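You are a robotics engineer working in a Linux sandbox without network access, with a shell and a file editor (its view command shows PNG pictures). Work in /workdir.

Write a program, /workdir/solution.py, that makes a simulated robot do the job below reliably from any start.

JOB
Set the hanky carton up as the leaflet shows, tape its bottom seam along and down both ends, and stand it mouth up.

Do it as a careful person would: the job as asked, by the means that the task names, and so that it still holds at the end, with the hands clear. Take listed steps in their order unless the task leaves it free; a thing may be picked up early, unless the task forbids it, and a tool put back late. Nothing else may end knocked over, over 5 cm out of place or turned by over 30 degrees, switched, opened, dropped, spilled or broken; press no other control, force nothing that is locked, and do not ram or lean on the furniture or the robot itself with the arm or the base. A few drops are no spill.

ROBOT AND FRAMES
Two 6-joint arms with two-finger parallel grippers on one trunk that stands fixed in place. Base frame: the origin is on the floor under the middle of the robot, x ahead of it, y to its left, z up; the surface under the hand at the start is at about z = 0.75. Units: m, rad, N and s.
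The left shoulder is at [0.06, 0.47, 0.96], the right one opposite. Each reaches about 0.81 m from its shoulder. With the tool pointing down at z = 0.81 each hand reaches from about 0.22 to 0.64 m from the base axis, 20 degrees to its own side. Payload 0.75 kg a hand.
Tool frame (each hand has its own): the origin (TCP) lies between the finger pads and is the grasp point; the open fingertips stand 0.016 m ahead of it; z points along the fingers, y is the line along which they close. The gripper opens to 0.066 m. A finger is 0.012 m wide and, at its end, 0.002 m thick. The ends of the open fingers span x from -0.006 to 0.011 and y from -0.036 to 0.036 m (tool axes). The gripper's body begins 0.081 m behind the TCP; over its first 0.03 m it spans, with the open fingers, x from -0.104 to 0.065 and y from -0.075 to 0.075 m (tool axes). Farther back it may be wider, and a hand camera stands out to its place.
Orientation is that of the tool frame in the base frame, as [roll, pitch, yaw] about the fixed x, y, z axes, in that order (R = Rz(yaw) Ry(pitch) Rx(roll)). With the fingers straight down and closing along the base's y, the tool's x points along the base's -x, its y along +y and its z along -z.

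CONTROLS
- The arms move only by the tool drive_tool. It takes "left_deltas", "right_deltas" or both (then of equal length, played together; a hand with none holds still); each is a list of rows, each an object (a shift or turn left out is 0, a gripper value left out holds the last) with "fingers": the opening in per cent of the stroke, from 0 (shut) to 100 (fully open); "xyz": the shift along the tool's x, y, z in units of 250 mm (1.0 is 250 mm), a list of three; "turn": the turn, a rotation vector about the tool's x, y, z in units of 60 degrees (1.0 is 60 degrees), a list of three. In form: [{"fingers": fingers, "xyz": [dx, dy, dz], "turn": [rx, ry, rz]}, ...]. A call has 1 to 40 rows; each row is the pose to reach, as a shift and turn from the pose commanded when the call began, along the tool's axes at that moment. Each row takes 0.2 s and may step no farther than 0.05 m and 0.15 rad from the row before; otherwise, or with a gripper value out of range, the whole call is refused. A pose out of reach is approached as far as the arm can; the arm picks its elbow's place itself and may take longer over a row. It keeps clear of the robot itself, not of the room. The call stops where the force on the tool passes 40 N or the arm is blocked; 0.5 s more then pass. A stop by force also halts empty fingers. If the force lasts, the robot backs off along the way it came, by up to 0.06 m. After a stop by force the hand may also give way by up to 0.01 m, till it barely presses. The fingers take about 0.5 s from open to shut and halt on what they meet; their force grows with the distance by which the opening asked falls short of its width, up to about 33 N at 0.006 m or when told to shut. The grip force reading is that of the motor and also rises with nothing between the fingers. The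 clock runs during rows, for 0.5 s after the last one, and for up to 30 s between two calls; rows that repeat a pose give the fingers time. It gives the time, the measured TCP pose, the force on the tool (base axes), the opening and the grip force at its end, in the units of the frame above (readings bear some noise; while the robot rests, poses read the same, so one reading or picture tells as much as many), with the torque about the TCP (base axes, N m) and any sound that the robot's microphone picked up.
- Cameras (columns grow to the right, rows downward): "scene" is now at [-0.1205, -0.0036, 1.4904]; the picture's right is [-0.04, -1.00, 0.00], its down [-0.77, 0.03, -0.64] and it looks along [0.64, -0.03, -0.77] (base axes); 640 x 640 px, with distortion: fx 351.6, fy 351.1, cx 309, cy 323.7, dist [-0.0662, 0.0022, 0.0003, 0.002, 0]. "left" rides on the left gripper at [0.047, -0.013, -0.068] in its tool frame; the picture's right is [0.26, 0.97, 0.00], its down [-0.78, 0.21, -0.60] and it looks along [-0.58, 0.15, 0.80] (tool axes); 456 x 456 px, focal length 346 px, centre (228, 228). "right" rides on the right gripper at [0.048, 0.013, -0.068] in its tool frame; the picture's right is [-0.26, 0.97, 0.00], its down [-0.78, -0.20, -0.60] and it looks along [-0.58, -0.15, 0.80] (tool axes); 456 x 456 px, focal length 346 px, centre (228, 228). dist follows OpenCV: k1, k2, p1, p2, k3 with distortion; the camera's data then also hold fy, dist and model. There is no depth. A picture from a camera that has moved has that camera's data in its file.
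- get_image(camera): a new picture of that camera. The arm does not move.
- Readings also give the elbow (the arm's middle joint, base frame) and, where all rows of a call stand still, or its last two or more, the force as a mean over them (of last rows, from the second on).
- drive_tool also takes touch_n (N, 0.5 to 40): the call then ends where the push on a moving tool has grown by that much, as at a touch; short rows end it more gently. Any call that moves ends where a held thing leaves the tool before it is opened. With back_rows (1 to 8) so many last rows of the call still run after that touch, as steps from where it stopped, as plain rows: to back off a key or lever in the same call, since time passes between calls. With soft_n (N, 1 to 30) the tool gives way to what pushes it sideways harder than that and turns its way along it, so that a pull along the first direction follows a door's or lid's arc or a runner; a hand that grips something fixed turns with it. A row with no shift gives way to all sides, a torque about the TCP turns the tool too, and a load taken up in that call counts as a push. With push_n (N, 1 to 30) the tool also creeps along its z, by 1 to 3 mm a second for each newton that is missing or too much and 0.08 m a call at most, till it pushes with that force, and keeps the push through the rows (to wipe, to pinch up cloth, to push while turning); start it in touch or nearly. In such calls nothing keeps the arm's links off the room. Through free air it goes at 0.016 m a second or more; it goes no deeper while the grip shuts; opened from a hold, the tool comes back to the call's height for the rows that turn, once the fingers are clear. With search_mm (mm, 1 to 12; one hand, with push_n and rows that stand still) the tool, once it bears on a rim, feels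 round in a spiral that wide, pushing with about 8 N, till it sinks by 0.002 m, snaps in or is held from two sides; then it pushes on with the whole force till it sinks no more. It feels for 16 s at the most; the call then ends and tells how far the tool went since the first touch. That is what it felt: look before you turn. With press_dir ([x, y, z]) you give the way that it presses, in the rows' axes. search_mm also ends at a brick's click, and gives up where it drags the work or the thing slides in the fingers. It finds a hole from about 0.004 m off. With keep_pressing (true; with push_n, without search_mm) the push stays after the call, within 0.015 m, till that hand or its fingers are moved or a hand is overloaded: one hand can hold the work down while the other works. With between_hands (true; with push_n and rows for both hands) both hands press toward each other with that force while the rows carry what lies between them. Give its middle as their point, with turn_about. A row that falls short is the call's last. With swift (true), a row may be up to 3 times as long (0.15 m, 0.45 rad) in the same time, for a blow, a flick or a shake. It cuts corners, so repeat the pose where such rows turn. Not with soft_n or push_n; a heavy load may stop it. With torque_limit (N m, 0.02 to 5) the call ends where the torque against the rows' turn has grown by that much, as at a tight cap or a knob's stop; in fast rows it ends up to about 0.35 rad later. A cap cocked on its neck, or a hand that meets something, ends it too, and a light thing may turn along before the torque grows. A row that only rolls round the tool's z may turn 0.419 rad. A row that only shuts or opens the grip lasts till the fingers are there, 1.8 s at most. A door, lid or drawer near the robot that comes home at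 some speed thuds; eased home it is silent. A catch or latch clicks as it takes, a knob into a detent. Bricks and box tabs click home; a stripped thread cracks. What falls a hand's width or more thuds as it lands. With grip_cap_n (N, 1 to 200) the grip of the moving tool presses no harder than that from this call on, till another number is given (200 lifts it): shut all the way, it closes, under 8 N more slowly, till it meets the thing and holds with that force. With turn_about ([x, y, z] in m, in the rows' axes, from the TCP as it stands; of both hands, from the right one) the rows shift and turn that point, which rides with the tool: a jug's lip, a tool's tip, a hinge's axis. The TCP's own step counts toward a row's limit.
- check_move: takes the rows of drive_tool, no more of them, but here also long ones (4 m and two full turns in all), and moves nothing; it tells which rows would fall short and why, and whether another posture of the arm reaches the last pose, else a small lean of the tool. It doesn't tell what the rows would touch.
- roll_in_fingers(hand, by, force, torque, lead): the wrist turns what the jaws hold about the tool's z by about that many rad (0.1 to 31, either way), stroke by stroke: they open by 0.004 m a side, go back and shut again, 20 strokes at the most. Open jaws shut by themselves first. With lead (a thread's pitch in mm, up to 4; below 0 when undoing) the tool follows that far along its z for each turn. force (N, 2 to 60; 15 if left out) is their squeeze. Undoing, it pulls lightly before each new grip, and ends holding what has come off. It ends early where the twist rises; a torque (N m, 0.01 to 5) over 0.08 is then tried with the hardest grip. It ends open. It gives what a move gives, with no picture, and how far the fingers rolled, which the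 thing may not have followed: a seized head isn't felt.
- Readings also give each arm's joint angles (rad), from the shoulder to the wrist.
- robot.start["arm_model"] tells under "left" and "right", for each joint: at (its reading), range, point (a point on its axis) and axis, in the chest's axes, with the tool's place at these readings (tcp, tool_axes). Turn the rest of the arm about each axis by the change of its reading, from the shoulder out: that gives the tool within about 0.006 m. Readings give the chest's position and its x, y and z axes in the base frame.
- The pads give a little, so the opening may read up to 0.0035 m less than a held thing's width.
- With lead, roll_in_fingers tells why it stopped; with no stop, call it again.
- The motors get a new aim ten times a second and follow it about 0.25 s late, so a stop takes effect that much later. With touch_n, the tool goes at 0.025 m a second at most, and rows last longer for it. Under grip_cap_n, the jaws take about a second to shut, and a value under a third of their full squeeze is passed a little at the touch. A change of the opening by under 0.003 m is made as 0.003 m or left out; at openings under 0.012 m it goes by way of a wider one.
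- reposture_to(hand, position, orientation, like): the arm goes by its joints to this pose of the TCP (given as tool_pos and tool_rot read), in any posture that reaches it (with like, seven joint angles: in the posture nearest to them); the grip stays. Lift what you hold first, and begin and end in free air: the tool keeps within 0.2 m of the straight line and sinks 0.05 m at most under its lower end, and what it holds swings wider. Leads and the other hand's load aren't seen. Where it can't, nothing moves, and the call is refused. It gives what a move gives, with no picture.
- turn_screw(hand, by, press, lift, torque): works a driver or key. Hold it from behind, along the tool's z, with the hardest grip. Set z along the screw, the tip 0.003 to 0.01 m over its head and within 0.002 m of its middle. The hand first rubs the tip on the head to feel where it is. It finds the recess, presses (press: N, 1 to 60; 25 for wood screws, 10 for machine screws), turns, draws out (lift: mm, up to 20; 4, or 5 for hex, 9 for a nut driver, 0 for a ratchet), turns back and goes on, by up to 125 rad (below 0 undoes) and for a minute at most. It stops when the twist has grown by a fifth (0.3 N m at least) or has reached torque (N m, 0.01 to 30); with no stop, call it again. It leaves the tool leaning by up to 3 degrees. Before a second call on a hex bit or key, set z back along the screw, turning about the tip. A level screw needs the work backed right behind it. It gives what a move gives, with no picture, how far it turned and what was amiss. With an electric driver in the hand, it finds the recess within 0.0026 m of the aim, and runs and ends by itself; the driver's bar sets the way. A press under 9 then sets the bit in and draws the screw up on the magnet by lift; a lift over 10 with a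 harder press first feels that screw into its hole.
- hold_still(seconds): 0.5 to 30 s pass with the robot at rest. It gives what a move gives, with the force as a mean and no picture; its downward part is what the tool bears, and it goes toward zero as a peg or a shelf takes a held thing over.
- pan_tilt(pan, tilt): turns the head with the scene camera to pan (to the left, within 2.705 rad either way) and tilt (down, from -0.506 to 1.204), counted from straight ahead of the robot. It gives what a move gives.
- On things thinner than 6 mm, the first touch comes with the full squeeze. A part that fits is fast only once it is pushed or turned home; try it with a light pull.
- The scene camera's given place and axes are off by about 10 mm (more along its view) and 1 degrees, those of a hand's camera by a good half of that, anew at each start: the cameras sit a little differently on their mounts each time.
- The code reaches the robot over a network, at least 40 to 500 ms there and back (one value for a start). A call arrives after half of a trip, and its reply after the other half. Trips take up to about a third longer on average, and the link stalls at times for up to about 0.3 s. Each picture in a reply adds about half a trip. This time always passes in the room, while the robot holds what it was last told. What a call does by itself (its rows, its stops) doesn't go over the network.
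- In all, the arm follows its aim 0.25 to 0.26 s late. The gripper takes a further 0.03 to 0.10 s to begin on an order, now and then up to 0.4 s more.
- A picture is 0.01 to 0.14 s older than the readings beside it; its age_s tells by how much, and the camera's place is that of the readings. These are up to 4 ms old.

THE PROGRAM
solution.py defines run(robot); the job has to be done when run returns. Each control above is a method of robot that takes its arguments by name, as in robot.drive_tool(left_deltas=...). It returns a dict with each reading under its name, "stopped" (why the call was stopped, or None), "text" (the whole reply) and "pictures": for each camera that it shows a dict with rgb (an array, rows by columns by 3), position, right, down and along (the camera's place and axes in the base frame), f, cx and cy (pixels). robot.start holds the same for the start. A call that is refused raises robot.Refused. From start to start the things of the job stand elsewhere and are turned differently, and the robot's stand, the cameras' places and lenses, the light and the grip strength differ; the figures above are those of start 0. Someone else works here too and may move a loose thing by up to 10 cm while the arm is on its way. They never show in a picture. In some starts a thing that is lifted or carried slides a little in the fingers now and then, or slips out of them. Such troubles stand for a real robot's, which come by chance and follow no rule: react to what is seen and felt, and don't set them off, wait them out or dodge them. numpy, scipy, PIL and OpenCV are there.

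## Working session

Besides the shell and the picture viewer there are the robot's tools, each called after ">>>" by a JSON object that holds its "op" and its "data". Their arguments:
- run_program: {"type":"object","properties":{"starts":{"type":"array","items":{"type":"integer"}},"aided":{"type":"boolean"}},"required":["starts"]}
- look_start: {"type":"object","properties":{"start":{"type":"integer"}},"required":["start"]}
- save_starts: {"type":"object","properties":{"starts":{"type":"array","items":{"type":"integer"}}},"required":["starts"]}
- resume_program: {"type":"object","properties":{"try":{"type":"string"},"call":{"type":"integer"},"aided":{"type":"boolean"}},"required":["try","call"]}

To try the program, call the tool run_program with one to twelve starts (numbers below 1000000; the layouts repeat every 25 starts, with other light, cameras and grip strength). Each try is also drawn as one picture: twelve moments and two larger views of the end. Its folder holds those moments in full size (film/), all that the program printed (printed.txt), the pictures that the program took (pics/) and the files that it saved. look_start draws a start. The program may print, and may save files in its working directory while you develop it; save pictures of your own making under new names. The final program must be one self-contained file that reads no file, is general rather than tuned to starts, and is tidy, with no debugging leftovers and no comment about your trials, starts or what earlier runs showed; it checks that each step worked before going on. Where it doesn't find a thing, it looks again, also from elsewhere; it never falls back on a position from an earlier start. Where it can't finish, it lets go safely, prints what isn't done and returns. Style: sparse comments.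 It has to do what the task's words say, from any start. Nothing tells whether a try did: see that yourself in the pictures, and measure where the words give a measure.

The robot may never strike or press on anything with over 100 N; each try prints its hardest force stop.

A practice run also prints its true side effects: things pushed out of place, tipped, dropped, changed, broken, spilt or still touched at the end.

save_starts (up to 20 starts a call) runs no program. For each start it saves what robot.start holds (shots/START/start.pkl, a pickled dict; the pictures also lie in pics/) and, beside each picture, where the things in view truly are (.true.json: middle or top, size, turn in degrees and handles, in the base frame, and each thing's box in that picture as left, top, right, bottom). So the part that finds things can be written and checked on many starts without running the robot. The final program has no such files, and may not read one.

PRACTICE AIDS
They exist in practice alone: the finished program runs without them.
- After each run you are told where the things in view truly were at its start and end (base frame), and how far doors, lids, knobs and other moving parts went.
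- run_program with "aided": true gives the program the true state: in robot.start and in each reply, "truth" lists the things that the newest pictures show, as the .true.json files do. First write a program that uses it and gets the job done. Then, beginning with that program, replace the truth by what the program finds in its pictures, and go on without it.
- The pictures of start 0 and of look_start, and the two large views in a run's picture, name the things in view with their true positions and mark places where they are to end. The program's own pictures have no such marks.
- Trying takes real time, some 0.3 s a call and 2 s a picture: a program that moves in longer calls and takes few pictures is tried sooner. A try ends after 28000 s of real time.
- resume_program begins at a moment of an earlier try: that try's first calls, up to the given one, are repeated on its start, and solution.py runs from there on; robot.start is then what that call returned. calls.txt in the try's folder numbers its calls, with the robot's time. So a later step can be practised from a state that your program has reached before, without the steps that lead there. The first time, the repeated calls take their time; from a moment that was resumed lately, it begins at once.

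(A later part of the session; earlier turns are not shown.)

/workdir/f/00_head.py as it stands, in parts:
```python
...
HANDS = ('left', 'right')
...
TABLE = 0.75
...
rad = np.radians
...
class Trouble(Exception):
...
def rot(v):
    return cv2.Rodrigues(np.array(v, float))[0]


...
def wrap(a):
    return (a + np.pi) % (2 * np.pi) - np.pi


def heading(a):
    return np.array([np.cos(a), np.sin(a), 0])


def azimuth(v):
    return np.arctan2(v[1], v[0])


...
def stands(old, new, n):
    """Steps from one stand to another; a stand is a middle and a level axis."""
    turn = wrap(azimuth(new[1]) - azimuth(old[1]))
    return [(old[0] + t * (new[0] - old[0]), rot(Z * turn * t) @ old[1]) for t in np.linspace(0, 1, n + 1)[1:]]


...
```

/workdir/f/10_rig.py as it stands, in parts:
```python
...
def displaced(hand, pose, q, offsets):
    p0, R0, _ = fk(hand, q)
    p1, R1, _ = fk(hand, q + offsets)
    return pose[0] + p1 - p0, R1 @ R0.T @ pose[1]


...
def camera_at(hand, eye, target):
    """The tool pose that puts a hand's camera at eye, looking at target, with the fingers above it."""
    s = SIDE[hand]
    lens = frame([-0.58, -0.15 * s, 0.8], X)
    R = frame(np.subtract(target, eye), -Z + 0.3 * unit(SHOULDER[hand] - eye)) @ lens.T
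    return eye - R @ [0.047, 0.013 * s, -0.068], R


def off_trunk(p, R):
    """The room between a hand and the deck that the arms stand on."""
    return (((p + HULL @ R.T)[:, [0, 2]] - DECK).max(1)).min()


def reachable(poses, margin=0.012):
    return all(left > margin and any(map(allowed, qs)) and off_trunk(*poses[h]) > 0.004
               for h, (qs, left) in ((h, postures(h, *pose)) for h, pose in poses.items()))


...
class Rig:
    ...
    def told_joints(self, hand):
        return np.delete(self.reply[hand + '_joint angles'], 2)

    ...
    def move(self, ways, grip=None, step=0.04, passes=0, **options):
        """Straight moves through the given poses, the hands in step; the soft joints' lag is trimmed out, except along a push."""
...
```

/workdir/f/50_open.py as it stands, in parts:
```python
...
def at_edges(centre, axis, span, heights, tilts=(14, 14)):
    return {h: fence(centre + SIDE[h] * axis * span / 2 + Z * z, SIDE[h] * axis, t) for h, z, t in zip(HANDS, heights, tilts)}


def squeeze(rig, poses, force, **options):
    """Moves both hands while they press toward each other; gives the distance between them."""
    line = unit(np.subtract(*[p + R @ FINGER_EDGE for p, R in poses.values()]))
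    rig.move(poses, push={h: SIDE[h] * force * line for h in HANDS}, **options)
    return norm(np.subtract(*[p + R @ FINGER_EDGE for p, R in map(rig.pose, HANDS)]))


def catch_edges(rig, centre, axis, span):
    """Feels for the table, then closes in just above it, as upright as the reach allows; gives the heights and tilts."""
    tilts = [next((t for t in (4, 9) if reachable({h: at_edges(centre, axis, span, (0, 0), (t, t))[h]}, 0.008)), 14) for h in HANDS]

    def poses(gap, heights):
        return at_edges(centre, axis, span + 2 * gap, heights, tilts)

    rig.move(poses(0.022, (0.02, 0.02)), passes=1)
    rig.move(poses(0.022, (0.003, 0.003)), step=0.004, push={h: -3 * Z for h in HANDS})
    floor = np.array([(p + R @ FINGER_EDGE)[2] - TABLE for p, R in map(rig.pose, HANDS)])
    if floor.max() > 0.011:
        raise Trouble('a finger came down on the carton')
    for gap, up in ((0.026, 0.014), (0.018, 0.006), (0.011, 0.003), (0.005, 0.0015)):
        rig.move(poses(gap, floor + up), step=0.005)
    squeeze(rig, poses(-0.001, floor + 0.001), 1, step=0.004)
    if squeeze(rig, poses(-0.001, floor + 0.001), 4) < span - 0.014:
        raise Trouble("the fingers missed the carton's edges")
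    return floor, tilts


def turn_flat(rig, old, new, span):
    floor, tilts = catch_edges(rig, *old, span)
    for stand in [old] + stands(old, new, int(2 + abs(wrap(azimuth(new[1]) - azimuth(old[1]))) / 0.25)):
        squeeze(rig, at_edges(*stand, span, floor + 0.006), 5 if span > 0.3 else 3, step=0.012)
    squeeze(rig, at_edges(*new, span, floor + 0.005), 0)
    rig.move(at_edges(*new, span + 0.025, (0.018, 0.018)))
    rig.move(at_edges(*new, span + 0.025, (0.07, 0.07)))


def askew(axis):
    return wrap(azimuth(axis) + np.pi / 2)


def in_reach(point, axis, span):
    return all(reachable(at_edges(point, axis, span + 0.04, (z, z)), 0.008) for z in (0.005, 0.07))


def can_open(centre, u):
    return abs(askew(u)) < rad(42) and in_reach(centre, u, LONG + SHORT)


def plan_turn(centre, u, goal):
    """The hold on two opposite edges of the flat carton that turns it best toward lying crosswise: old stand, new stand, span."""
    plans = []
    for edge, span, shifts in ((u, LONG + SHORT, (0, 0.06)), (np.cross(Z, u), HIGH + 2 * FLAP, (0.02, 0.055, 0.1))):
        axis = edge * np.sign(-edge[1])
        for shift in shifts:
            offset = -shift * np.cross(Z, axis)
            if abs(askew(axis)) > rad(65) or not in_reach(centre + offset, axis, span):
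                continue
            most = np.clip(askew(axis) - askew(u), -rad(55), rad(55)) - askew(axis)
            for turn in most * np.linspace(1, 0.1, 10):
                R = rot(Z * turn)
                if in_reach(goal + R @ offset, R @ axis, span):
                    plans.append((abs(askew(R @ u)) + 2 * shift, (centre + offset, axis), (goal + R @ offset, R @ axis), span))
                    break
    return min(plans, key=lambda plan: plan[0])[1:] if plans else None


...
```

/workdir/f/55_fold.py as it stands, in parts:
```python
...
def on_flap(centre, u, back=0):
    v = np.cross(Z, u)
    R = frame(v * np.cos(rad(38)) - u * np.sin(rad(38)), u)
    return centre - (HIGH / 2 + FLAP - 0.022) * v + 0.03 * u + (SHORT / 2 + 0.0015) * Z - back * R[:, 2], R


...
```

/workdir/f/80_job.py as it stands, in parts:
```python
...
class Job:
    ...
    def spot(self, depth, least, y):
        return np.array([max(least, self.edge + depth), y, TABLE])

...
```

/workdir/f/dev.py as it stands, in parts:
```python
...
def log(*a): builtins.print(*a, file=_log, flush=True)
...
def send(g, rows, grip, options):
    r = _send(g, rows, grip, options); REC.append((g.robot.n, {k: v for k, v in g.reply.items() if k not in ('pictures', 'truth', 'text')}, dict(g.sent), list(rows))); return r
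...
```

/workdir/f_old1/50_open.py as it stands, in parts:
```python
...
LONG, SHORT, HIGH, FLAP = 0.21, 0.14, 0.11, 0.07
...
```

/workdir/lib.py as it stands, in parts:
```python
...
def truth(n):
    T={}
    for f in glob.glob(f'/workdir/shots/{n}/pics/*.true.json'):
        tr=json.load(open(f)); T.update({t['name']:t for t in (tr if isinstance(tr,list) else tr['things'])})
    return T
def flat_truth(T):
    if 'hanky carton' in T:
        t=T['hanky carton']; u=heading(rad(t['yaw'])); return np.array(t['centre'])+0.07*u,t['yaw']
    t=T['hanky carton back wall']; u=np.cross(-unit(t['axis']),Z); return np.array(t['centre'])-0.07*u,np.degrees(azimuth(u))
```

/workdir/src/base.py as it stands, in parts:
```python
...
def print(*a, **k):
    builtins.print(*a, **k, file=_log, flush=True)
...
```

```bash
cd /workdir && cat f/60_tape.py f/70_flip.py f/80_job.py
```

```text
# ---------------------------------------------------------------- taping

ROLLER, ROLLER_R = np.array([0.1055, -0.06, 0]), 0.012
HANDLE = np.array([-0.078, -0.026, -0.006])
END = LONG / 2 + 0.003 + ROLLER_R


def in_gun(tilt):
    return frame([np.sin(rad(tilt)), 0, -np.cos(rad(tilt))], X)


HELD = (-HANDLE @ in_gun(30), in_gun(30).T)


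def gun_axes(lean, travel):
    """The gun upright on its roller, its handle leaning ahead by so many degrees."""
    return frame(np.cross(Z, travel), -travel * np.sin(rad(lean)) - Z * np.cos(rad(lean)))


def skew(origin, G):
    """The lying gun's angle to the arm; at zero the wrist would come to the end of its roll."""
    return wrap(azimuth(G[:, 0]) - azimuth(origin + G @ HANDLE - SHOULDER['right']))


def handle_pose(origin, G, tilt):
    angle = skew(origin, G)
    return origin + G @ HANDLE, rot(Z * np.copysign(max(rad(9) - abs(angle), 0), angle)) @ G @ in_gun(tilt)


def gun_gap(origin, G, centre, u):
    """The room between the lying gun and the flat carton."""
    points = (origin - centre + np.array([[0, 0, 0], [-0.19, -0.026, 0], ROLLER]) @ G.T) @ np.c_[u, np.cross(Z, u)]
    return min(norm(np.maximum(np.abs(points) - [(LONG + SHORT) / 2, HIGH / 2 + FLAP], 0), axis=1) - [0.053, 0.015, 0.015])


def over_gun(rig, origin, G, tilt):
    p, R = handle_pose(origin, G, tilt)
    high = (p + 0.14 * Z, R)
    rig.swing({'right': rig.posture('right', high, 1)}, via={'right': [np.r_[high[0][:2], max(1.0, rig.aim['right'][0][2])]]})


def take_gun(rig, origin, G):
    p, R = handle_pose(origin, G, 27)
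    rig.move({'right': (p + 0.04 * Z, R)}, OPEN, step=0.025)
    rig.move({'right': (p, R)}, step=0.02, passes=1)
    if not 0.017 < rig.grip('right', 0) < 0.028:
        raise Trouble("the tape gun's handle was missed")
    rig.load['right'] = (3.0, HELD[0], HELD[0] + HELD[1] @ ROLLER)


def lay_gun(rig, origin, G):
    p, R = handle_pose(origin, G, 30)
    rig.move({'right': (p + 0.03 * Z, R)}, step=0.02, passes=1)
    rig.move({'right': (p + 0.002 * Z, R)}, step=0.008)
    rig.load['right'] = EMPTY
    rig.grip('right', OPEN)
    rig.move({'right': (p + 0.14 * Z, R)}, step=0.02)


def lean_on(rig, pose, force):
    push = force / 4
    for _ in range(4):
        rig.move({'left': pose}, step=0.012, push={'left': -push * Z})
        miss = force - rig.force('left')[2]
        if abs(miss) < 3:
            break
        push = np.clip(push + miss / 2.5, 0.5, force)


def hold_lid(rig, place, u):
    R = frame(u * np.cos(rad(42)) - Z * np.sin(rad(42)), -Z)
    tip = np.r_[(place - 0.035 * u)[:2], LID]
    rig.move({'left': tool(tip + 0.07 * Z, R)}, OPEN, passes=1)
    lean_on(rig, tool(tip + 0.005 * Z, R), 21)


def hold_side(rig, place, u):
    """Holds the lid beside the seam, out of the gun's way."""
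    v = np.cross(Z, u)
    R = frame(rot(Z * rad(28)) @ -v - Z * np.tan(rad(38)), -Z)
    tip = np.r_[(place - 0.015 * u + 0.03 * v)[:2], LID]
    rig.swing({'left': tool(tip + 0.035 * Z, R)}, 0, {'left': [tip + 0.06 * Z + 0.08 * v - 0.06 * u]})
    lean_on(rig, tool(tip + 0.007 * Z, R), 15)


def lift_off(rig, away):
    rig.move({'left': rig.aim['left']})
    rig.move({'left': [rig.by('left', 0.025 * Z), rig.by('left', 0.05 * Z + away)]}, step=0.025)


def on_seam(place, u, held, along, up, lean):
    """The tool pose that puts the roller's axle so far along the seam from its middle, and so far above the lid."""
    R = gun_axes(lean, -u) @ held[1].T
    return np.r_[place[:2], LID + up] - along * u - R @ (held[0] + held[1] @ ROLLER), R


def raise_gun(rig, place, u):
    rig.move({'right': rig.by('right', 0.14 * Z)}, step=0.02)
    pose = on_seam(place, u, HELD, -END - 0.03, 0.03, -35)
    rig.swing({'right': pose}, via={'right': [pose[0] + 0.04 * u - 0.03 * np.cross(Z, u)]})


def tape(rig, place, u, held):
    """Up the right end, along the seam and down the left end, where tilting the gun cuts the tape."""
    def roll(along, up, lean, force=0 * Z, brace=None, step=0.006, passes=0):
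        ways, push = {'right': on_seam(place, u, held, along, up, lean)}, {'right': force}
        if brace is not None:
            ways['left'], push['left'] = rig.aim['left'], hold - brace * force
        rig.heard.clear()
        rig.move(ways, step=step, passes=passes, push=push)
        return 'rip' in rig.heard

    def run_on(stops, normal, force, **options):
        pulls = 0
        for stop in stops:
            pulled = roll(*stop, -force * normal, **options)
            if 'snap' in rig.heard:
                raise Trouble('the tape parted')
            if norm(rig.pose('right')[0] - rig.aim['right'][0]) > 0.022:
                raise Trouble('the tape gun left the carton')
            pried = rig.width('right') > grip + 0.0006
            force, pulls = np.clip(force + (-1 if pried else 0 if pulled else 0.7), 4, 7), pulls + pulled
        return pulls

    grip, hold = rig.width('right'), rig.push['left']
    roll(-END - 0.02, -0.04, -48, step=0.02, passes=1)
    roll(-END, -0.04, -48, -2 * u, 0.6)
    if not run_on([(-END, -0.04, -48), (-END, -0.02, -47), (-END, 0, -44)], u, 4, brace=0.6):
        raise Trouble('the tape does not stick')
    roll(0.003 - END, 0.009, -38, -2 * u, 0.3)
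    roll(0.014 - END, 0.016, -30, -u, 0)
    roll(0.027 - END, 0.014, -22)
    run_on([(a, ROLLER_R, lean) for a, lean in ((-0.092, -18), (-0.071, -12), (-0.05, -7))], Z, 4.5)
    lift_off(rig, 0.13 * np.cross(Z, u) - 0.12 * u)
    run_on([(a, ROLLER_R, 3 + 200 * a) for a in np.linspace(-0.028, 0.103, 7)], Z, 4.5)
    roll(0.103, ROLLER_R, 32, -1.5 * Z)
    roll(0.103, ROLLER_R, 54, -1.5 * Z, step=0.015)
    hold_side(rig, place, u)
    roll(END - 0.002, 0.011, 58, -Z)
    roll(END + 0.007, 0, 61)
    roll(END + 0.005, -0.011, 64)
    run_on([(END, -0.011, 64)], -u, 5, step=0.002)
    run_on([(END, -0.032, 64), (END, -0.053, 64)], -u, 5.5)
    for lean, force in ((55, 5), (48, 4.5), (42, 4), (36, 4)):
        roll(END, -0.053, lean, force * u, step=0.008)
        if 'snap' in rig.heard:
            break
    roll(END + 0.03, -0.05, lean)
    roll(END + 0.05, 0.01, lean)
    lift_off(rig, 0.04 * Y)
    rig.park('left')
    rig.move({'right': [rig.by('right', 0.03 * Z - 0.04 * Y), rig.by('right', 0.06 * Z - 0.2 * Y)]}, step=0.012)


# ---------------------------------------------------------------- turning it over

CORNER_HEIGHT = FLAP + 0.042


def at_corners(middle, axis, height, spin=0, gap=0):
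    """The open fingers of both hands astride two opposite upright edges."""
    tilt, poses = rad(27) * np.cos(spin), {}
    for h in HANDS:
        R = rot(axis * spin) @ frame(-SIDE[h] * axis * np.cos(tilt) - Z * np.sin(tilt), -Z)
        poses[h] = tool(middle + height * Z + SIDE[h] * (0.1035 + gap) * axis, R)
    return poses


def diagonal(u):
    return rot(-Z * rad(26)) @ u


def beside_corners(rig, place, u):
    poses = at_corners(place, diagonal(u), CORNER_HEIGHT, 0, 0.06)
    rig.swing({h: rig.posture(h, poses[h], -1) for h in HANDS}, OPEN, {h: [poses[h][0] + 0.14 * Z] for h in HANDS})


def turn_over(rig, place, u, goal):
    """Takes the carton between both hands and rolls it about its diagonal."""
    def bring(middle, axis, height, spin=0, force=6, **options):
        rig.move(at_corners(middle, axis, height, spin), push={h: -SIDE[h] * force * axis for h in HANDS}, **options)

    old, new = (place, diagonal(u)), (goal, heading(rad(-84)))
    rig.move(at_corners(*old, CORNER_HEIGHT, 0, 0.012), step=0.015, passes=1)
    for force in (3, 6):
        bring(*old, CORNER_HEIGHT, 0, force, step=0.004)
    bring(*old, CORNER_HEIGHT + 0.02, step=0.005)
    for stand, height in zip(stands(old, new, 2), (0.15, 0.17)):
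        bring(*stand, height, step=0.012)
    for spin in rad([30, 60, 90, 120, 150, 180]):
        bring(*new, 0.17, spin)
    low = LID - TABLE - CORNER_HEIGHT
    bring(*new, low + 0.015, np.pi, step=0.015)
    bring(*new, low - 0.004, np.pi, step=0.004)
    bring(*new, low - 0.004, np.pi, 0)
    for up, gap, step in ((0.012, 0.025, 0.01), (0.06, 0.05, 0.02), (0.17, 0.08, 0.04)):
        rig.move(at_corners(*new, low + up, np.pi, gap), step=step)


# ---------------------------------------------------------------- the job

def steady(find, approach, size=0.012):
    """Approaches a thing and looks again, until it is still where it was seen."""
    seen = find()
    for _ in range(4):
        approach(*seen)
        old, seen = seen, find(seen)
        if norm(seen[0] - old[0]) < size and np.abs(seen[1] - old[1]).max() < 0.1:
            return seen
    raise Trouble('things keep moving')


class Job:
    def __init__(self, rig):
        self.rig, self.eyes = rig, Eyes(rig)
        self.edge = self.eyes.table_edge()
        self.home = self.eyes.gun()

    def spot(self, depth, least, y):
        return np.array([max(least, self.edge + depth), y, TABLE])

    def grasp_gun(self):
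        seen = steady(self.eyes.gun, lambda origin, G: over_gun(self.rig, origin, G, 27))
        take_gun(self.rig, *seen)
        return seen

    def shift_gun(self, origin, G):
        if skew(*self.grasp_gun()) * skew(origin, G) < 0:
            self.rig.move({'right': self.rig.by('right', 0.12 * Z)}, step=0.02)
            over_gun(self.rig, origin, G, 30)
        else:
            self.rig.move({'right': self.rig.by('right', 0.03 * Z)}, step=0.015)
        lay_gun(self.rig, origin, G)
        self.rig.park('right')

    def clear_gun(self):
        """Lays the gun aside if it is in the hands' way."""
        (origin, G), flat = self.eyes.gun(), self.eyes.flat()
        if origin[1] < -0.325 and gun_gap(origin, G, *flat) > 0.068:
            return
        for y in np.arange(-0.4, -0.52, -0.015):
            aside = np.array([min(origin[0], 0.52), y, origin[2]])
            turned = rot(Z * (azimuth(aside - SHOULDER['right']) + np.copysign(rad(20), skew(origin, G))))
            if gun_gap(aside, turned, *flat) > 0.08:
                break
        self.shift_gun(aside, turned)

    def return_gun(self):
        origin, G = self.eyes.gun()
        if norm(origin - self.home[0]) > 0.02 or abs(rvec(G @ self.home[1].T)[2]) > 0.2:
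            self.shift_gun(*self.home)

    def open_flat(self):
        """Turns the flat carton until both folds are in reach, then opens it."""
        rig, turning = self.rig, self.spot(0.14, 0.36, 0)

        def approach(centre, u):
            plan = ((centre, u), None, LONG + SHORT) if can_open(centre, u) else plan_turn(centre, u, turning)
            if plan:
                poses = at_edges(*plan[0], plan[2] + 0.04, (0.07, 0.07))
                rig.swing(poses, OPEN, {h: [poses[h][0] + 0.05 * Z - 0.04 * SIDE[h] * Y] for h in HANDS})

        for _ in range(6):
            centre, u = steady(self.eyes.flat, approach)
            if can_open(centre, u):
                open_tube(rig, (centre, u), (self.spot(0.16, 0.42, 0.01), -Y))
                return rig.park(*HANDS)
            plan = plan_turn(centre, u, turning)
            if plan:
                turn_flat(rig, *plan)
            else:
                rake_flat(rig, centre, u, turning)
            rig.park(*HANDS)
        raise Trouble('the flat carton could not be turned crosswise')

    def stand_and_fold(self):
        rig, eyes = self.rig, self.eyes
        centre, u = steady(eyes.tube, lambda centre, u: before_flap(rig, centre, u))
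        stand_up(rig, centre, u, self.spot(0.11, 0.40, 0), heading(rad(-92)))
        place, u = eyes.box()
        fold_short(rig, 'left', place, u)
        let_go(rig, 'right', u)
        place, u = eyes.box()
        hold_back(rig, 'left', place, u)
        fold_short(rig, 'right', place, u)
        let_go(rig, 'left', u)
        crease_shorts(rig, *eyes.box())
        place, u = eyes.box()
        rig.move({'right': rig.by('right', 0.12 * u + 0.03 * Z)})
        hold_back(rig, 'left', place, u)
        goal = self.spot(0.14, 0.41, -0.085)
        along = heading(azimuth(goal - SHOULDER['right']) - rad(87))
        carry(rig, 'left', (place, u), (goal, along))
        let_go(rig, 'left', along)
        fold_long(rig, *eyes.box())

    def tape_seam(self):
        rig, eyes = self.rig, self.eyes
        rig.park('right')
        hold_lid(rig, *eyes.box())
        rest = self.grasp_gun()
        place, u = eyes.box()
        raise_gun(rig, place, u)
        tape(rig, place, u, eyes.held_gun())
        over_gun(rig, *rest, 30)
        lay_gun(rig, *rest)
        rig.park('right')

    def flip(self):
        place, u = steady(self.eyes.box, lambda place, u: beside_corners(self.rig, place, u))
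        turn_over(self.rig, place, u, self.spot(0.13, 0.42, 0.03))
        self.rig.park(*HANDS)
```

```bash
cd /workdir && cat f/dev.py; cat build.py; cat lib.py; cat m/a.py m/b.py m/c.py; cat S; cat dry.py
```

```text
import pickle, builtins, sys
DRY = '/tmp/dry' in __import__('os').getcwd()
np.set_printoptions(precision=3, suppress=True, linewidth=200)
_log = open('log.txt', 'w'); TRUTH = {}; SNAP = {}; VIEWS = []; RIG = [None]; QUIET = [False]; NOTE = {}
def log(*a): builtins.print(*a, file=_log, flush=True)
def mm(v): return '[' + ' '.join(f'{x*1000:.0f}' for x in v) + ']'
class Spy:
    def __init__(s, robot, n): s.r = robot; s.n = n; s.start = robot.start; s.Refused = robot.Refused; s.note(robot.start)
    def note(s, r):
        for t in r.get('truth', None) or []: TRUTH[t['name']] = t
    def __getattr__(s, name):
        def call(**k):
            g = RIG[0]
            if g: NOTE['_q'] = {h: g.told_joints(h) for h in HANDS}; SNAP[s.n] = pickle.dumps((g.error, g.sent, g.aim, g.trim, NOTE, TRUTH, g.push, g.drag, g.load))
            s.n += 1; r = getattr(s.r, name)(**k); s.note(r)
            extra = [l for l in r['text'].split('\n') if not l.startswith(('time_s', 'left_', 'right_', 'chest', 'head')) and 'joints allow' not in l and 'stops so far' not in l]
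            if name != 'get_image' and ([e for e in extra if e.replace(', rip', '') != 'heard: rip'] or r['stopped']): log('  !!', s.n, name, ' | '.join(e[:60 if 'touch_n' in k else 260] for e in extra))
            return r
        return call
def angles():
    d = {n.replace('hanky carton ', '').replace('bottom', 'B').replace('top', 'T').replace(' flap', '').replace(' ', ''): t['now'] for n, t in TRUTH.items() if 'hanky' in n and 'now' in t}
    t = TRUTH.get('hanky carton')
    if not t: return ''
    return f"W={d.get('leftwall',0):.0f} " + ' '.join(f'{k[0]+k[-1]}={d[k]:.0f}' for k in sorted(d, key=lambda k: k[-1] + k[0]) if abs(d[k]) > 2 and 'wall' not in k) + f" {mm(t['centre'])} {t['yaw']:.0f}/{t['tilt']}"
def state(g, hands, tag):
    if not QUIET[0]: log(g.robot.n, f"{g.reply['time_s']:.0f}s", tag, *[f"{h[0]}{mm(g.pose(h)[0])} e{mm(g.pose(h)[0]-g.aim[h][0])} F{mm(g.force(h)/1000)}" + (f" p{norm(g.push[h]):.1f} w{g.width(h)*1000:.1f} T{norm(g.reply[h+'_wrist_torque']):.2f} {','.join(g.heard)}" if g.load[h][0] else f' w{g.width(h)*1000:.0f}' if tag != 'm' else '') for h in hands], angles().split('[')[0][:5]+'['+angles().split('[')[-1] if g.load['right'][0] else angles())
def _wrap(name, hands, tag):
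    f = getattr(Rig, name)
    def w(g, *a, **k):
        r = f(g, *a, **k); state(g, hands(a), tag); return r
    setattr(Rig, name, w)
_wrap('move', lambda a: a[0], 'm'); _wrap('swing', lambda a: a[0], 'sw'); _wrap('grip', lambda a: a[:1], 'g'); _wrap('wait', lambda a: [], 'wait')
REC = []
_send = Rig.send
def send(g, rows, grip, options):
    r = _send(g, rows, grip, options); REC.append((g.robot.n, {k: v for k, v in g.reply.items() if k not in ('pictures', 'truth', 'text')}, dict(g.sent), list(rows))); return r
Rig.send = send
_look = Rig.look
def look(g, cam):
    v = _look(g, cam); VIEWS.append((g.robot.n, dict(v.__dict__), dict(TRUTH), {h: (g.pose(h), g.width(h)) for h in HANDS})); return v
Rig.look = look
_init = Rig.__init__
def init(g, robot):
    _init(g, Spy(robot, RESUME[0] if RESUME else 0)); RIG[0] = g
    if RESUME:
        g.error, g.sent, g.aim, tr, n, t, *pu = pickle.loads(RESUME[1]); g.trim = tr if pu else g.trim; g.push = pu[0] if pu else g.push; g.drag = pu[1] if len(pu) > 1 else g.drag; g.load = pu[2] if len(pu) > 2 else g.load; NOTE.update(n); TRUTH.update({**t, **TRUTH})
Rig.__init__ = init
def true_box():
    t = TRUTH['hanky carton']; u = heading(rad(t['yaw']))
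    return (np.array(t['centre']) + TRUTH['hanky carton back wall']['centre']) / 2, u, np.cross(Z, u)
def true_gun():
    t = TRUTH['blue tape gun']; G = rot(Z * rad(t['yaw']))
    return np.array(t['centre']) + G @ [0.035, 0.0095, 0], G
def standing():
    t = TRUTH['hanky carton back wall']; u = heading(rad(TRUTH['hanky carton']['yaw'])); c = np.array(t['centre']) - 0.0715 * np.cross(Z, u); c[2] = TABLE; return c, u
def gunlog(g):
    p,R=g.pose('right'); G=R@in_gun(30).T; O=p-G@HANDLE; t=TRUTH['blue tape gun']
    log('   gun: centre off',mm((np.array(t['centre'])-(O+G@[-0.035,-0.0095,0]))@G),'handle off',mm((np.array(t['handles'][0])-(O+G@[-0.1287,-0.0258,0]))@G),t['tilt'],[n for n in TRUTH if 'tape' in n or 'strip' in n][2:])
def true_carton():
    t = TRUTH['hanky carton back wall']; v = -unit(t['axis']); u = unit(np.subtract(t['pivot'], t['centre'])); u = unit(u - v * (u @ v)); n = np.cross(u, v)
    W = rad(180 - t['now']); return np.array(t['centre']) - 0.0715 * (np.cos(W) * u + np.sin(W) * n), u, v, np.degrees(W)
class TrueEyes:
    def __init__(s, rig): s.rig = rig
    def table_edge(s): return max(0.21, TRUTH['marker pen']['centre'][0] - 0.345) if 'marker pen' in TRUTH else 0.26
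    def see(s, tag):
        s.rig.look('scene'); c, u, v, W = true_carton(); NOTE.setdefault('tags', {})[s.rig.robot.n] = tag
        if tag != 'gun': log(s.rig.robot.n, f"{s.rig.reply['time_s']:.0f}s see", tag, mm(c), f'{np.degrees(azimuth(u)):.0f} v{v.round(2)}', angles().split('[')[0])
        return c, u, v, W
    def gun(s, guess=None):
        s.see('gun'); O, G = true_gun(); log(s.rig.robot.n, 'see gun', mm(O), TRUTH['blue tape gun']['yaw'], TRUTH['blue tape gun']['tilt']); return O, G
    def held_gun(s):
        if DRY: return HELD
        O,G=true_held(s.rig); NOTE['tags'][s.rig.robot.n]='held'; s.rig.look('right'); p,R=s.rig.pose('right'); return (O-p)@R,R.T@G
    def flat(s, guess=None):
        c, u, v, W = s.see('flat'); return np.r_[c[:2], TABLE], unit(np.r_[u[:2], 0])
    def tube(s, guess=None):
        c, u, v, W = s.see('tube')
        if DRY: return np.array([0.43, 0.01, 0.823]), -Y
        if W < 65 or abs(v[2]) > 0.2 or abs(u[2]) > 0.2: raise Trouble('no tube')
        return c, unit(np.r_[u[:2], 0])
    def box(s, guess=None):
        c, u, v, W = s.see('box')
        if DRY: return NOTE['dry']
        if v[2] > -0.9: raise Trouble('no box')
        return np.r_[c[:2], TABLE], unit(np.r_[u[:2], 0])
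if 'Eyes' not in globals(): Eyes = TrueEyes
def _staged(name):
    f = globals()[name]
    def w(*a, **k):
        log('--', name); 
        if name == 'stand_up': NOTE['dry'] = a[3:5]
        if name == 'carry': NOTE['dry'] = a[3]
        return f(*a, **k)
    globals()[name] = w
for _n in 'open_tube turn_flat stand_up crease_shorts fold_short hold_back carry fold_long hold_lid take_gun lay_gun tape hold_side turn_over'.split(): _staged(_n)
if DRY:
    _pose = Rig.pose; Rig.pose = lambda g, h: g.aim[h] if h in g.aim and g.push[h].any() else _pose(g, h)
def run(robot):
    try: main(robot)
    except (SystemError, Trouble) as e: log('ENDED', repr(e))
    finally:
        g = RIG[0]; NOTE['_q'] = {h: g.told_joints(h) for h in HANDS}; SNAP[g.robot.n] = pickle.dumps((g.error, g.sent, g.aim, g.trim, NOTE, TRUTH, g.push, g.drag, g.load))
        pickle.dump(SNAP, open('snap.pkl', 'wb')); pickle.dump(VIEWS, open('views.pkl', 'wb')); pickle.dump(REC, open('rec.pkl', 'wb'))

def tails(g,place,u):
    v=np.cross(Z,u)
    for h in HANDS:
        W=np.r_[(place+SIDE[h]*0.105*u)[:2],0.89]; s=SIDE[h]
        pose=camera_at(h,W+s*(0.17*u-0.05*v)+0.06*Z,W)
        g.swing({h:pose},OPEN,{h:[pose[0]+0.1*Z]}); g.look(h); g.park(h)
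from scipy.optimize import least_squares
def true_held(g):
    g.look('scene'); t=TRUTH['blue tape gun']; p,R=g.pose('right'); G0=R@in_gun(30).T; O0=p-G0@HANDLE
    def f(x):
        G=G0@rot(x[3:]); O=O0+G0@x[:3]
        return np.r_[(O+G@[-0.035,-0.0095,0]-t['centre'])/0.0005,(O+G@[-0.1287,-0.0258,0]-t['handles'][0])/0.0005,(np.degrees(np.arccos(G[2,2]))-t['tilt'])/0.4,np.degrees(wrap(azimuth(G[:,0])-rad(t['yaw'])))*norm(G[:2,0])**2/0.5,x[3:]/0.1]
    x=least_squares(f,np.zeros(6)+1e-3).x; O,G=O0+G0@x[:3],G0@rot(x[3:])
    log('   held: shift',mm(x[:3]+np.cross(x[3:],HANDLE)),'rot',np.degrees(x[3:]).round(1))
    return O,G
def rollerlog(g,place,u):
    O,G=true_held(g); c,u=standing(); B=np.c_[-u,np.cross(Z,u),Z]
    log('   roller',mm((O+G@ROLLER-np.r_[c[:2],LID])@B),'axis',np.degrees(G[:,2]@B)[[0,2]].round(1),'lean',round(np.degrees(np.arctan2(G[:,0]@u,-G[2,0]))),g.heard)
import sys,glob,pickle,py_compile
# build.py main.py [try call]
src=''.join(open(f).read() for f in sorted(glob.glob('f/[0-8]*.py')))
res=None
if len(sys.argv)>2:
    res=(int(sys.argv[3]),pickle.load(open(glob.glob(f'runs/{sys.argv[2]}*')[0]+'/snap.pkl','rb'))[int(sys.argv[3])])
open('solution.py','w').write(src+f'\nRESUME={res!r}\n'+open('f/dev.py').read()+'\n'+open(sys.argv[1]).read()); py_compile.compile('solution.py',doraise=True)
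import glob,pickle,sys
exec(''.join(open(f).read() for f in sorted(glob.glob('/workdir/f/[0-8]*.py'))))
np.set_printoptions(precision=3,suppress=True,linewidth=200)
def views(run):
    d=sorted(glob.glob('runs/*'))[-1] if run=='last' else glob.glob(f'runs/{run}*')[0]
    out=[]
    for n,vd,T,H in pickle.load(open(d+'/views.pkl','rb')):
        v=View.__new__(View); v.__dict__.update(vd); v.n,v.T,v.H=n,T,H; out.append(v)
    return out
def crop(v,P,r,S=500,lines=(),gain=None):
    x,y=v.project(np.array(P)); k=S/(2*r)
    M=np.array([[k,0,S/2-k*x],[0,k,S/2-k*y]])
    im=cv2.warpAffine(v.rgb,M,(S,S),flags=cv2.INTER_CUBIC)
    g=gain or 235/np.percentile(v.rgb,99)
    im=(255*np.clip(im*g/255,0,1)**0.7).astype(np.uint8)
    for L in lines:
        uv=v.project(np.array(L))*k+M[:,2]
        cv2.polylines(im,[np.round(uv*16).astype(np.int32)],False,(255,0,0),1,cv2.LINE_AA,4)
    cv2.putText(im,str(v.n),(3,14),0,0.5,(255,255,0),1)
    return im
def save(ims,cols,f='v/a.png'):
    h=max(i.shape[0] for i in ims); w=max(i.shape[1] for i in ims)
    ims=[np.pad(i,((0,h-i.shape[0]),(0,w-i.shape[1]),(0,0))) for i in ims]
    while len(ims)%cols: ims.append(np.zeros_like(ims[0]))
    cv2.imwrite(f,np.vstack([np.hstack(ims[i:i+cols]) for i in range(0,len(ims),cols)])[...,::-1])
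import json
def shot(n):
    st=pickle.load(open(f'shots/{n}/start.pkl','rb')); tr=json.load(open(glob.glob(f'shots/{n}/pics/*scene*.true.json')[0]))
    v=View(st['pictures']['scene'],'scene'); v.n=n; v.T={t['name']:t for t in (tr if isinstance(tr,list) else tr['things'])}; return v
def top(v,z=0.75,x=(0.15,0.85),y=(-0.6,0.5),px=0.003):
    xs,ys=np.arange(x[1],x[0],-px),np.arange(y[1],y[0],-px); P=np.stack(np.broadcast_arrays(xs[:,None],ys[None],z),-1)
    im=cv2.remap(v.rgb,v.project(P).astype(np.float32),None,cv2.INTER_LINEAR)
    return (255*np.clip(im*(235/np.percentile(v.rgb,99))/255,0,1)**0.7).astype(np.uint8)
def upright(v,P,r,S):
    d=v.project(np.array(P)+0.01*Z)-v.project(np.array(P)); im=crop(v,P,r*1.45,int(S*1.45)); n=im.shape[0]
    M=cv2.getRotationMatrix2D((n/2,n/2),np.degrees(np.arctan2(d[0],-d[1])),1); M[:,2]-=(n-S)/2
    im=cv2.warpAffine(im,M,(S,S)); cv2.putText(im,str(v.n),(3,14),0,0.5,(255,255,0),1); return im
def truth(n):
    T={}
    for f in glob.glob(f'/workdir/shots/{n}/pics/*.true.json'):
        tr=json.load(open(f)); T.update({t['name']:t for t in (tr if isinstance(tr,list) else tr['things'])})
    return T
def flat_truth(T):
    if 'hanky carton' in T:
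        t=T['hanky carton']; u=heading(rad(t['yaw'])); return np.array(t['centre'])+0.07*u,t['yaw']
    t=T['hanky carton back wall']; u=np.cross(-unit(t['axis']),Z); return np.array(t['centre'])-0.07*u,np.degrees(azimuth(u))
def main(robot):
    g=Rig(robot); QUIET[0]=True; g.calibrate(); QUIET[0]=False
    j=Job(g); log('edge',j.edge); NOTE['home']=j.home
    j.clear_gun(); j.open_flat(); j.stand_and_fold(); j.tape_seam(); tails(g,*j.eyes.box()); j.flip(); j.return_gun(); j.eyes.see('end')
def main(robot):
    g=Rig(robot); j=Job(g); j.home=NOTE['home']
    j.stand_and_fold(); j.tape_seam(); j.eyes.box(); j.flip(); j.return_gun(); j.eyes.see('end')
def main(robot):
    g=Rig(robot); j=Job(g); j.home=NOTE['home']; eyes=j.eyes
    j.tape_seam(); tails(g,*eyes.box()); j.flip(); eyes.see('end')
#!/bin/bash
for d in /workdir/runs/$1*; do echo "== $d"; grep -v 'heard: rip[, rip]*$' $d/log.txt | grep -E 'see (box|tube|flat|end)|!!|ENDED|held|^say' | cut -c1-${2:-150} | awk '{k=$0; sub(/^[0-9]+ [0-9]+s /,"",k); if(k!=p)print; p=k}' | tail -${3:-100}; grep -A12 Traceback $d/printed.txt; done
# dry run of solution.py from the snapshot it embeds
from mock import *
src=open('/workdir/solution.py').read(); G={}
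exec([l for l in src.split('\n') if l.startswith('RESUME=')][0],G)
if G['RESUME'] is None: dry(from_start(int(sys.argv[1]) if len(sys.argv)>1 else 6))
else:
    err,sent,aim,tr,note,T,*pu=pickle.loads(G['RESUME'][1])
    L={}; exec(open('/workdir/f/00_head.py').read(),L)
    q={h:(note['_q'][h] if '_q' in note else L['ik'](h,*sent[h],np.array([0.15,-0.05,1.45,0.3,1.5,0.0]))) for h in sent}
    dry(Mock(q,list(T.values())))
```

```bash
cd /workdir && cat tl.py; ls runs | tail -12; ls runs/064*; ls runs/064*/film | head -20; tail -8 runs/064*/log.txt | cut -c1-220
```

```text
from lib import *
V=views(sys.argv[1] if len(sys.argv)>1 else 'last'); t=V[-1].T; u=heading(rad(t['hanky carton']['yaw'])); c=(np.array(t['hanky carton']['centre'])+t['hanky carton back wall']['centre'])/2
H=[v for v in V if v.name!='scene'][-2:]
def wall(v):
    s=SIDE[v.name]; a,b=np.meshgrid(np.arange(-0.08,0.08,0.0004),np.arange(0.02,-0.14,-0.0004)); P=np.r_[c[:2],LID]+s*0.1075*u+s*a[...,None]*np.cross(Z,u)+b[...,None]*Z
    im=cv2.remap(v.rgb,v.project(P).astype(np.float32),None,cv2.INTER_LINEAR); im=(255*np.clip(im*(235/np.percentile(v.rgb,99))/255,0,1)**0.7).astype(np.uint8)
    for k in range(0,12): cv2.line(im,(0,50+25*k),(12+10*(k%5==0),50+25*k),(255,0,0),1)
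    return im
save([crop([v for v in V if v.name=='scene'][-1],c+0.03*Z,85,400)]+[wall(v) for v in H],3)
058_start10
059_start0
059_start1
059_start17
059_start2
059_start3
059_start7
060_start0
061_start17
062_start17
063_start17
064_start17
calls.txt
film
film.png
log.txt
pics
printed.txt
rec.pkl
snap.pkl
solution.py
views.pkl
00_244s.png
01_247s.png
02_250s.png
03_261s.png
04_265s.png
05_273s.png
06_287s.png
07_304s.png
08_320s.png
09_361s.png
10_361s.png
11_371s.png
243 353s g r[496 -449 779] e[3 2 4] F[-2 1 2] w66 W=89 bB=90 fB=90 lB=91 rB=92 [391 -155 875] -44/90
244 355s m r[493 -449 914] e[0 1 1] F[-0 0 -2] W=89 bB=90 fB=90 lB=91 rB=92 [391 -155 875] -44/90
245 361s sw r[434 -355 1130] e[0 -1 1] F[-4 -0 -3] w66 W=89 bB=90 fB=90 lB=91 rB=92 [391 -155 875] -44/90
246 361s see box [441 -104 875] -45 v[-0. -0. -1.] W=89 bB=90 fB=90 lB=91 rB=92 
247 364s sw l[318 59 924] e[-1 2 3] F[1 0 1] w66 W=89 bB=90 fB=90 lB=91 rB=92 [391 -155 875] -44/90
249 367s sw l[431 358 1127] e[-3 4 -1] F[-3 1 -2] w66 W=89 bB=90 fB=90 lB=91 rB=92 [391 -155 875] -44/90
  !! 250 drive_tool right hand out of reach, approached as far as the arm can: row 15 (row 15: joint 5 at its end (1 is at the shoulder); short by 0.008 m and 0.052 rad)
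ENDED Trouble('a pose is out of reach')
```

```bash
cd /workdir && python3 tl.py 064
```

```text
(no output)
```

View /workdir/v/a.png

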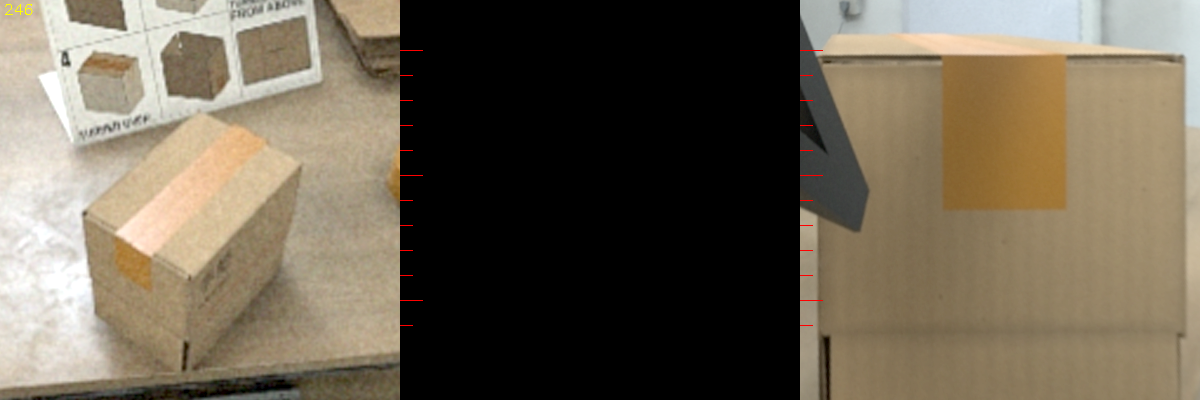

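```bash
cd /workdir && cat mock.py | head -60; python3 - <<'E'
import re
p='f/50_open.py'; s=open(p).read()
s=s.replace('''def catch_edges(rig, centre, axis, span):
    """Feels for the table, then closes in just above it, as upright as the reach allows; gives the heights and tilts."""
    tilts = [next((t for t in (4, 9) if reachable({h: at_edges(centre, axis, span, (0, 0), (t, t))[h]}, 0.008)), 14) for h in HANDS]
''','''def uprights(centre, axis, span):
    """For each hand the most upright tilt at which it reaches its edge, or None."""
    def fits(h, tilt):
        return all(reachable({h: at_edges(centre, axis, span + gap, (z, z), (tilt, tilt))[h]}, 0.008) for gap, z in ((0.05, 0.003), (0, 0), (0.04, 0.07)))

    return [next((t for t in (4, 9, 14, -2, -8) if fits(h, t)), None) for h in HANDS]


def catch_edges(rig, centre, axis, span):
    """Feels for the table, then closes in just above it; gives the heights and tilts."""
    tilts = uprights(centre, axis, span)
''')
s=s.replace('''        raise Trouble('a finger came down on the carton')
''','''        raise Trouble('a finger came down on the carton')
    floor = np.maximum(floor, floor.max() - 0.003)
''')
s=s.replace('''        squeeze(rig, at_edges(*stand, span, floor + 0.006), 5 if span > 0.3 else 3, step=0.012)
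    squeeze(rig, at_edges(*new, span, floor + 0.005), 0)
    rig.move(at_edges(*new, span + 0.025, (0.018, 0.018)))
    rig.move(at_edges(*new, span + 0.025, (0.07, 0.07)))
''','''        tilts = [tilt if better is None else better for tilt, better in zip(tilts, uprights(*stand, span))]
        squeeze(rig, at_edges(*stand, span, floor + 0.006, tilts), 5 if span > 0.3 else 3, step=0.012)
    squeeze(rig, at_edges(*new, span, floor + 0.005, tilts), 0)
    rig.move(at_edges(*new, span + 0.025, (0.018, 0.018), tilts))
    rig.move(at_edges(*new, span + 0.025, (0.07, 0.07), tilts))
''')
s=s.replace('''    return all(reachable(at_edges(point, axis, span + 0.04, (z, z)), 0.008) for z in (0.005, 0.07))
''','''    return None not in uprights(point, axis, span)
''')
s=s.replace('''                if in_reach(goal + R @ offset, R @ axis, span):
                    plans.append((abs(askew(R @ u)) + 2 * shift, (centre + offset, axis), (goal + R @ offset, R @ axis), span))
''','''                old, new = (centre + offset, axis), (goal + R @ offset, R @ axis)
                if all(in_reach(*stand, span) for stand in stands(old, new, 3)[::-1]):
                    plans.append((abs(askew(R @ u)) + 2 * shift, old, new, span))
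''')
open(p,'w').write(s)
p='f/80_job.py'; s=open(p).read()
s=s.replace("poses = at_edges(*plan[0], plan[2] + 0.04, (0.07, 0.07))","poses = at_edges(*plan[0], plan[2] + 0.04, (0.07, 0.07), uprights(*plan[0], plan[2]))")
s=s.replace("self.spot(0.16, 0.42, 0.01)","self.spot(0.16, 0.435, 0.01)")
open(p,'w').write(s)
p='f/55_fold.py'; s=open(p).read()
s=s.replace("(SHORT / 2 + 0.0015) * Z - back * R[:, 2], R","(SHORT / 2 + 0.0015 + back / 4) * Z - back * R[:, 2], R")
open(p,'w').write(s)
p='f/dev.py'; s=open(p).read()
s=s.replace('''def send(g, rows, grip, options):
''','''def send(g, rows, grip, options):
    for h in rows:
        w = min(off_trunk(*displaced(h, ps, g.told_joints(h), g.error[h][6:])) for ps in rows[h])
        if w < 0: log('  !! deck', g.robot.n + 1, h, round(w, 3))
''')
s=s.replace('''        pose=camera_at(h,W+s*(0.17*u-0.05*v)+0.06*Z,W)
''','''        pose=next(ps for ps in (camera_at(h,W+s*a*u+b*v+c*Z,W) for a,b,c in ((.17,-.05*s,.06),(.15,-.08,.1),(.15,-.1,.15),(.12,-.05,.2))) if reachable({h:ps}))
''')
open(p,'w').write(s)
E
cat > pt.py <<'E'
from lib import *
import time
for n in range(25):
    T=truth(n); c,yaw=flat_truth(T); c[2]=TABLE; u=heading(rad(yaw)); edge=max(0.21,T['marker pen']['centre'][0]-0.345) if 'marker pen' in T else 0.26
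    goal=np.array([max(0.36,edge+0.14),0,TABLE]); out=[]; t=time.time()
    for k in range(5):
        if can_open(c,u): out.append(f'open {uprights(c,u,0.35)}'); break
        p=plan_turn(c,u,goal)
        if not p: out.append('RAKE'); break
        R=rot(Z*wrap(azimuth(p[1][1])-azimuth(p[0][1]))); c=p[1][0]+R@(c-p[0][0]); u=R@u; out.append(f'turn{p[2]:.2f}->{np.degrees(azimuth(u)):.0f}{uprights(*p[0],p[2])}{uprights(*p[1],p[2])}')
    print(n,f'{edge:.2f} {yaw:.0f}',*out,f'{time.time()-t:.1f}s')
E
python3 pt.py
```

```text
import numpy as np, sys, pickle, json, os, glob
from scipy.spatial.transform import Rotation as Rot
K={'np':np}; exec(open('/workdir/src/kin.py').read(),K); fk,ik,LIM=K['fk'],K['ik'],K['LIMITS']
PICS=pickle.load(open('/workdir/shots/6/start.pkl','rb'))['pictures']
class Refused(Exception): pass
class Mock:
    Refused=Refused
    def __init__(s,q,truth=None,script=None):
        s.q={h:np.array(v,float) for h,v in q.items()}; s.w={h:0.066 for h in q}; s.t=0; s.truth=truth or []; s.n=0
        s.cmd={h:fk(h,s.q[h])[:2] for h in q}; s.start=s.reply(); s.script=script; s.trace=[]
    def reply(s):
        r={'time_s':s.t,'stopped':None,'text':'','truth':s.truth,'pictures':PICS}
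        for h in s.q:
            p,R=s.cmd[h]; r[h+'_tool_pos']=list(p); r[h+'_tool_rot']=list(Rot.from_matrix(R).as_euler('xyz')); r[h+'_force']=[0,0,0]; r[h+'_wrist_torque']=[0,0,0]
            r[h+'_width']=s.w[h]; r[h+'_joint angles']=list(np.insert(s.q[h],2,0)); r[h+'_gripper_force']=0
        return r
    def drive_tool(s,left_deltas=None,right_deltas=None,**kw):
        s.n+=1
        for h,rows in (('left',left_deltas),('right',right_deltas)):
            if not rows: continue
            p0,R0=s.cmd[h]; bad=[]; last=(p0,R0); worst=1
            for i,row in enumerate(rows):
                p=p0+R0@np.array(row.get('xyz',[0,0,0]))*0.25; R=R0@Rot.from_rotvec(np.array(row.get('turn',[0,0,0]))*np.pi/3).as_matrix()
                if np.linalg.norm(p-last[0])>0.05 or Rot.from_matrix(R@last[1].T).magnitude()>0.15: bad.append(f'{i}:step')
                last=(p,R)
                q,m=ik(h,p,R,s.q[h])
                for j in (3,5): q[j]+=2*np.pi*np.round((s.q[h][j]-q[j])/(2*np.pi))
                if m<0.003: bad.append(f'{i}:reach{m*1000:.0f}')
                for j in range(6):
                    if not LIM[j,0]<q[j]<LIM[j,1]: bad.append(f'{i}:q{j}={q[j]:.2f}')
                if np.abs(q-s.q[h]).max()>0.6: bad.append(f'{i}:jump{np.abs(q-s.q[h]).max():.1f}')
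                s.q[h]=q; worst=min(worst,m); s.trace.append((h,q.copy()))
                if 'fingers' in row: s.w[h]=max(row['fingers']*0.00066,0.022 if h=='right' and p[2]<0.8 else 0)
            s.cmd[h]=last
            if bad or os.environ.get('V'): print(f'call {s.n} {h} p={last[0].round(3)} q={s.q[h].round(2)} margin={worst*1000:.0f}',bad[:2],bad[-1:] if len(bad)>2 else '')
        s.t+=0.5+0.2*len(left_deltas or right_deltas)
        if s.script: s.script(s)
        return s.reply()
    def get_image(s,camera): return s.reply()
    def hold_still(s,seconds): return s.reply()
    def reposture_to(s,hand,position,orientation,like):
        print('REPOSTURE',s.n,hand); s.q[hand]=np.delete(like,2); s.cmd[hand]=fk(hand,s.q[hand])[:2]; return s.reply()
    def pan_tilt(s,**k): return s.reply()
def last_q(run):
    rec=pickle.load(open(glob.glob(f'/workdir/runs/{run}*')[0]+'/rec.pkl','rb')); q={}
    for r in rec: q[r[0]]=np.delete(r[6],2)
    return q
def dry(m,patch=None):
    os.makedirs('/tmp/dry',exist_ok=True); os.chdir('/tmp/dry'); G={}; exec(open('/workdir/solution.py').read(),G); G['fit_errors']=lambda v:(G['RIG'][0].error,0,0); G.update(patch(G) if patch else {}); G['run'](m); return G

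def from_start(n):
    st=pickle.load(open(f'/workdir/shots/{n}/start.pkl','rb')); tr=json.load(open(glob.glob(f'/workdir/shots/{n}/pics/*scene*.true.json')[0]))
    T=[]
    for f in glob.glob(f'/workdir/shots/{n}/pics/*.true.json'):
        tr=json.load(open(f)); T+=tr if isinstance(tr,list) else tr['things']
    return Mock({h:np.delete(st[h+'_joint angles'],2) for h in ('left','right')},T)
0 0.26 -83 open [4, 4] 0.0s
1 0.21 -69 open [4, 4] 0.0s
2 0.21 -168 turn0.25->-125[4, 4][-2, 4] open [4, -2] 0.0s
3 0.26 -63 open [4, 4] 0.0s
4 0.21 -98 open [4, 4] 0.0s
5 0.31 -97 turn0.35->-90[4, 4][4, 4] open [4, 4] 0.0s
6 0.26 -97 open [4, 4] 0.0s
7 0.21 7 turn0.25->-55[4, 4][4, -2] open [-2, 4] 0.0s
8 0.21 -113 open [4, 4] 0.0s
9 0.26 -69 open [4, 4] 0.0s
10 0.21 -81 open [4, 4] 0.0s
11 0.26 -80 open [4, 4] 0.0s
12 0.26 -86 open [4, 4] 0.0s
13 0.26 -65 open [4, 4] 0.0s
14 0.31 -91 open [4, 4] 0.0s
15 0.26 -2 turn0.25->-55[4, 4][4, 4] open [4, 4] 0.0s
16 0.21 -104 open [4, 4] 0.0s
17 0.26 78 turn0.35->44[4, 4][-2, 4] turn0.25->-55[4, 4][4, 4] open [4, 4] 0.1s
18 0.26 -87 open [9, 4] 0.0s
19 0.26 -74 open [4, 4] 0.0s
20 0.26 -118 turn0.35->-90[4, 4][4, 4] open [4, 4] 0.0s
21 0.21 -98 open [4, 4] 0.0s
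22 0.21 -140 turn0.35->-90[-2, -2][4, 4] open [4, 4] 0.0s
23 0.26 -79 open [4, 4] 0.0s
24 0.21 -72 open [4, 4] 0.0s
```

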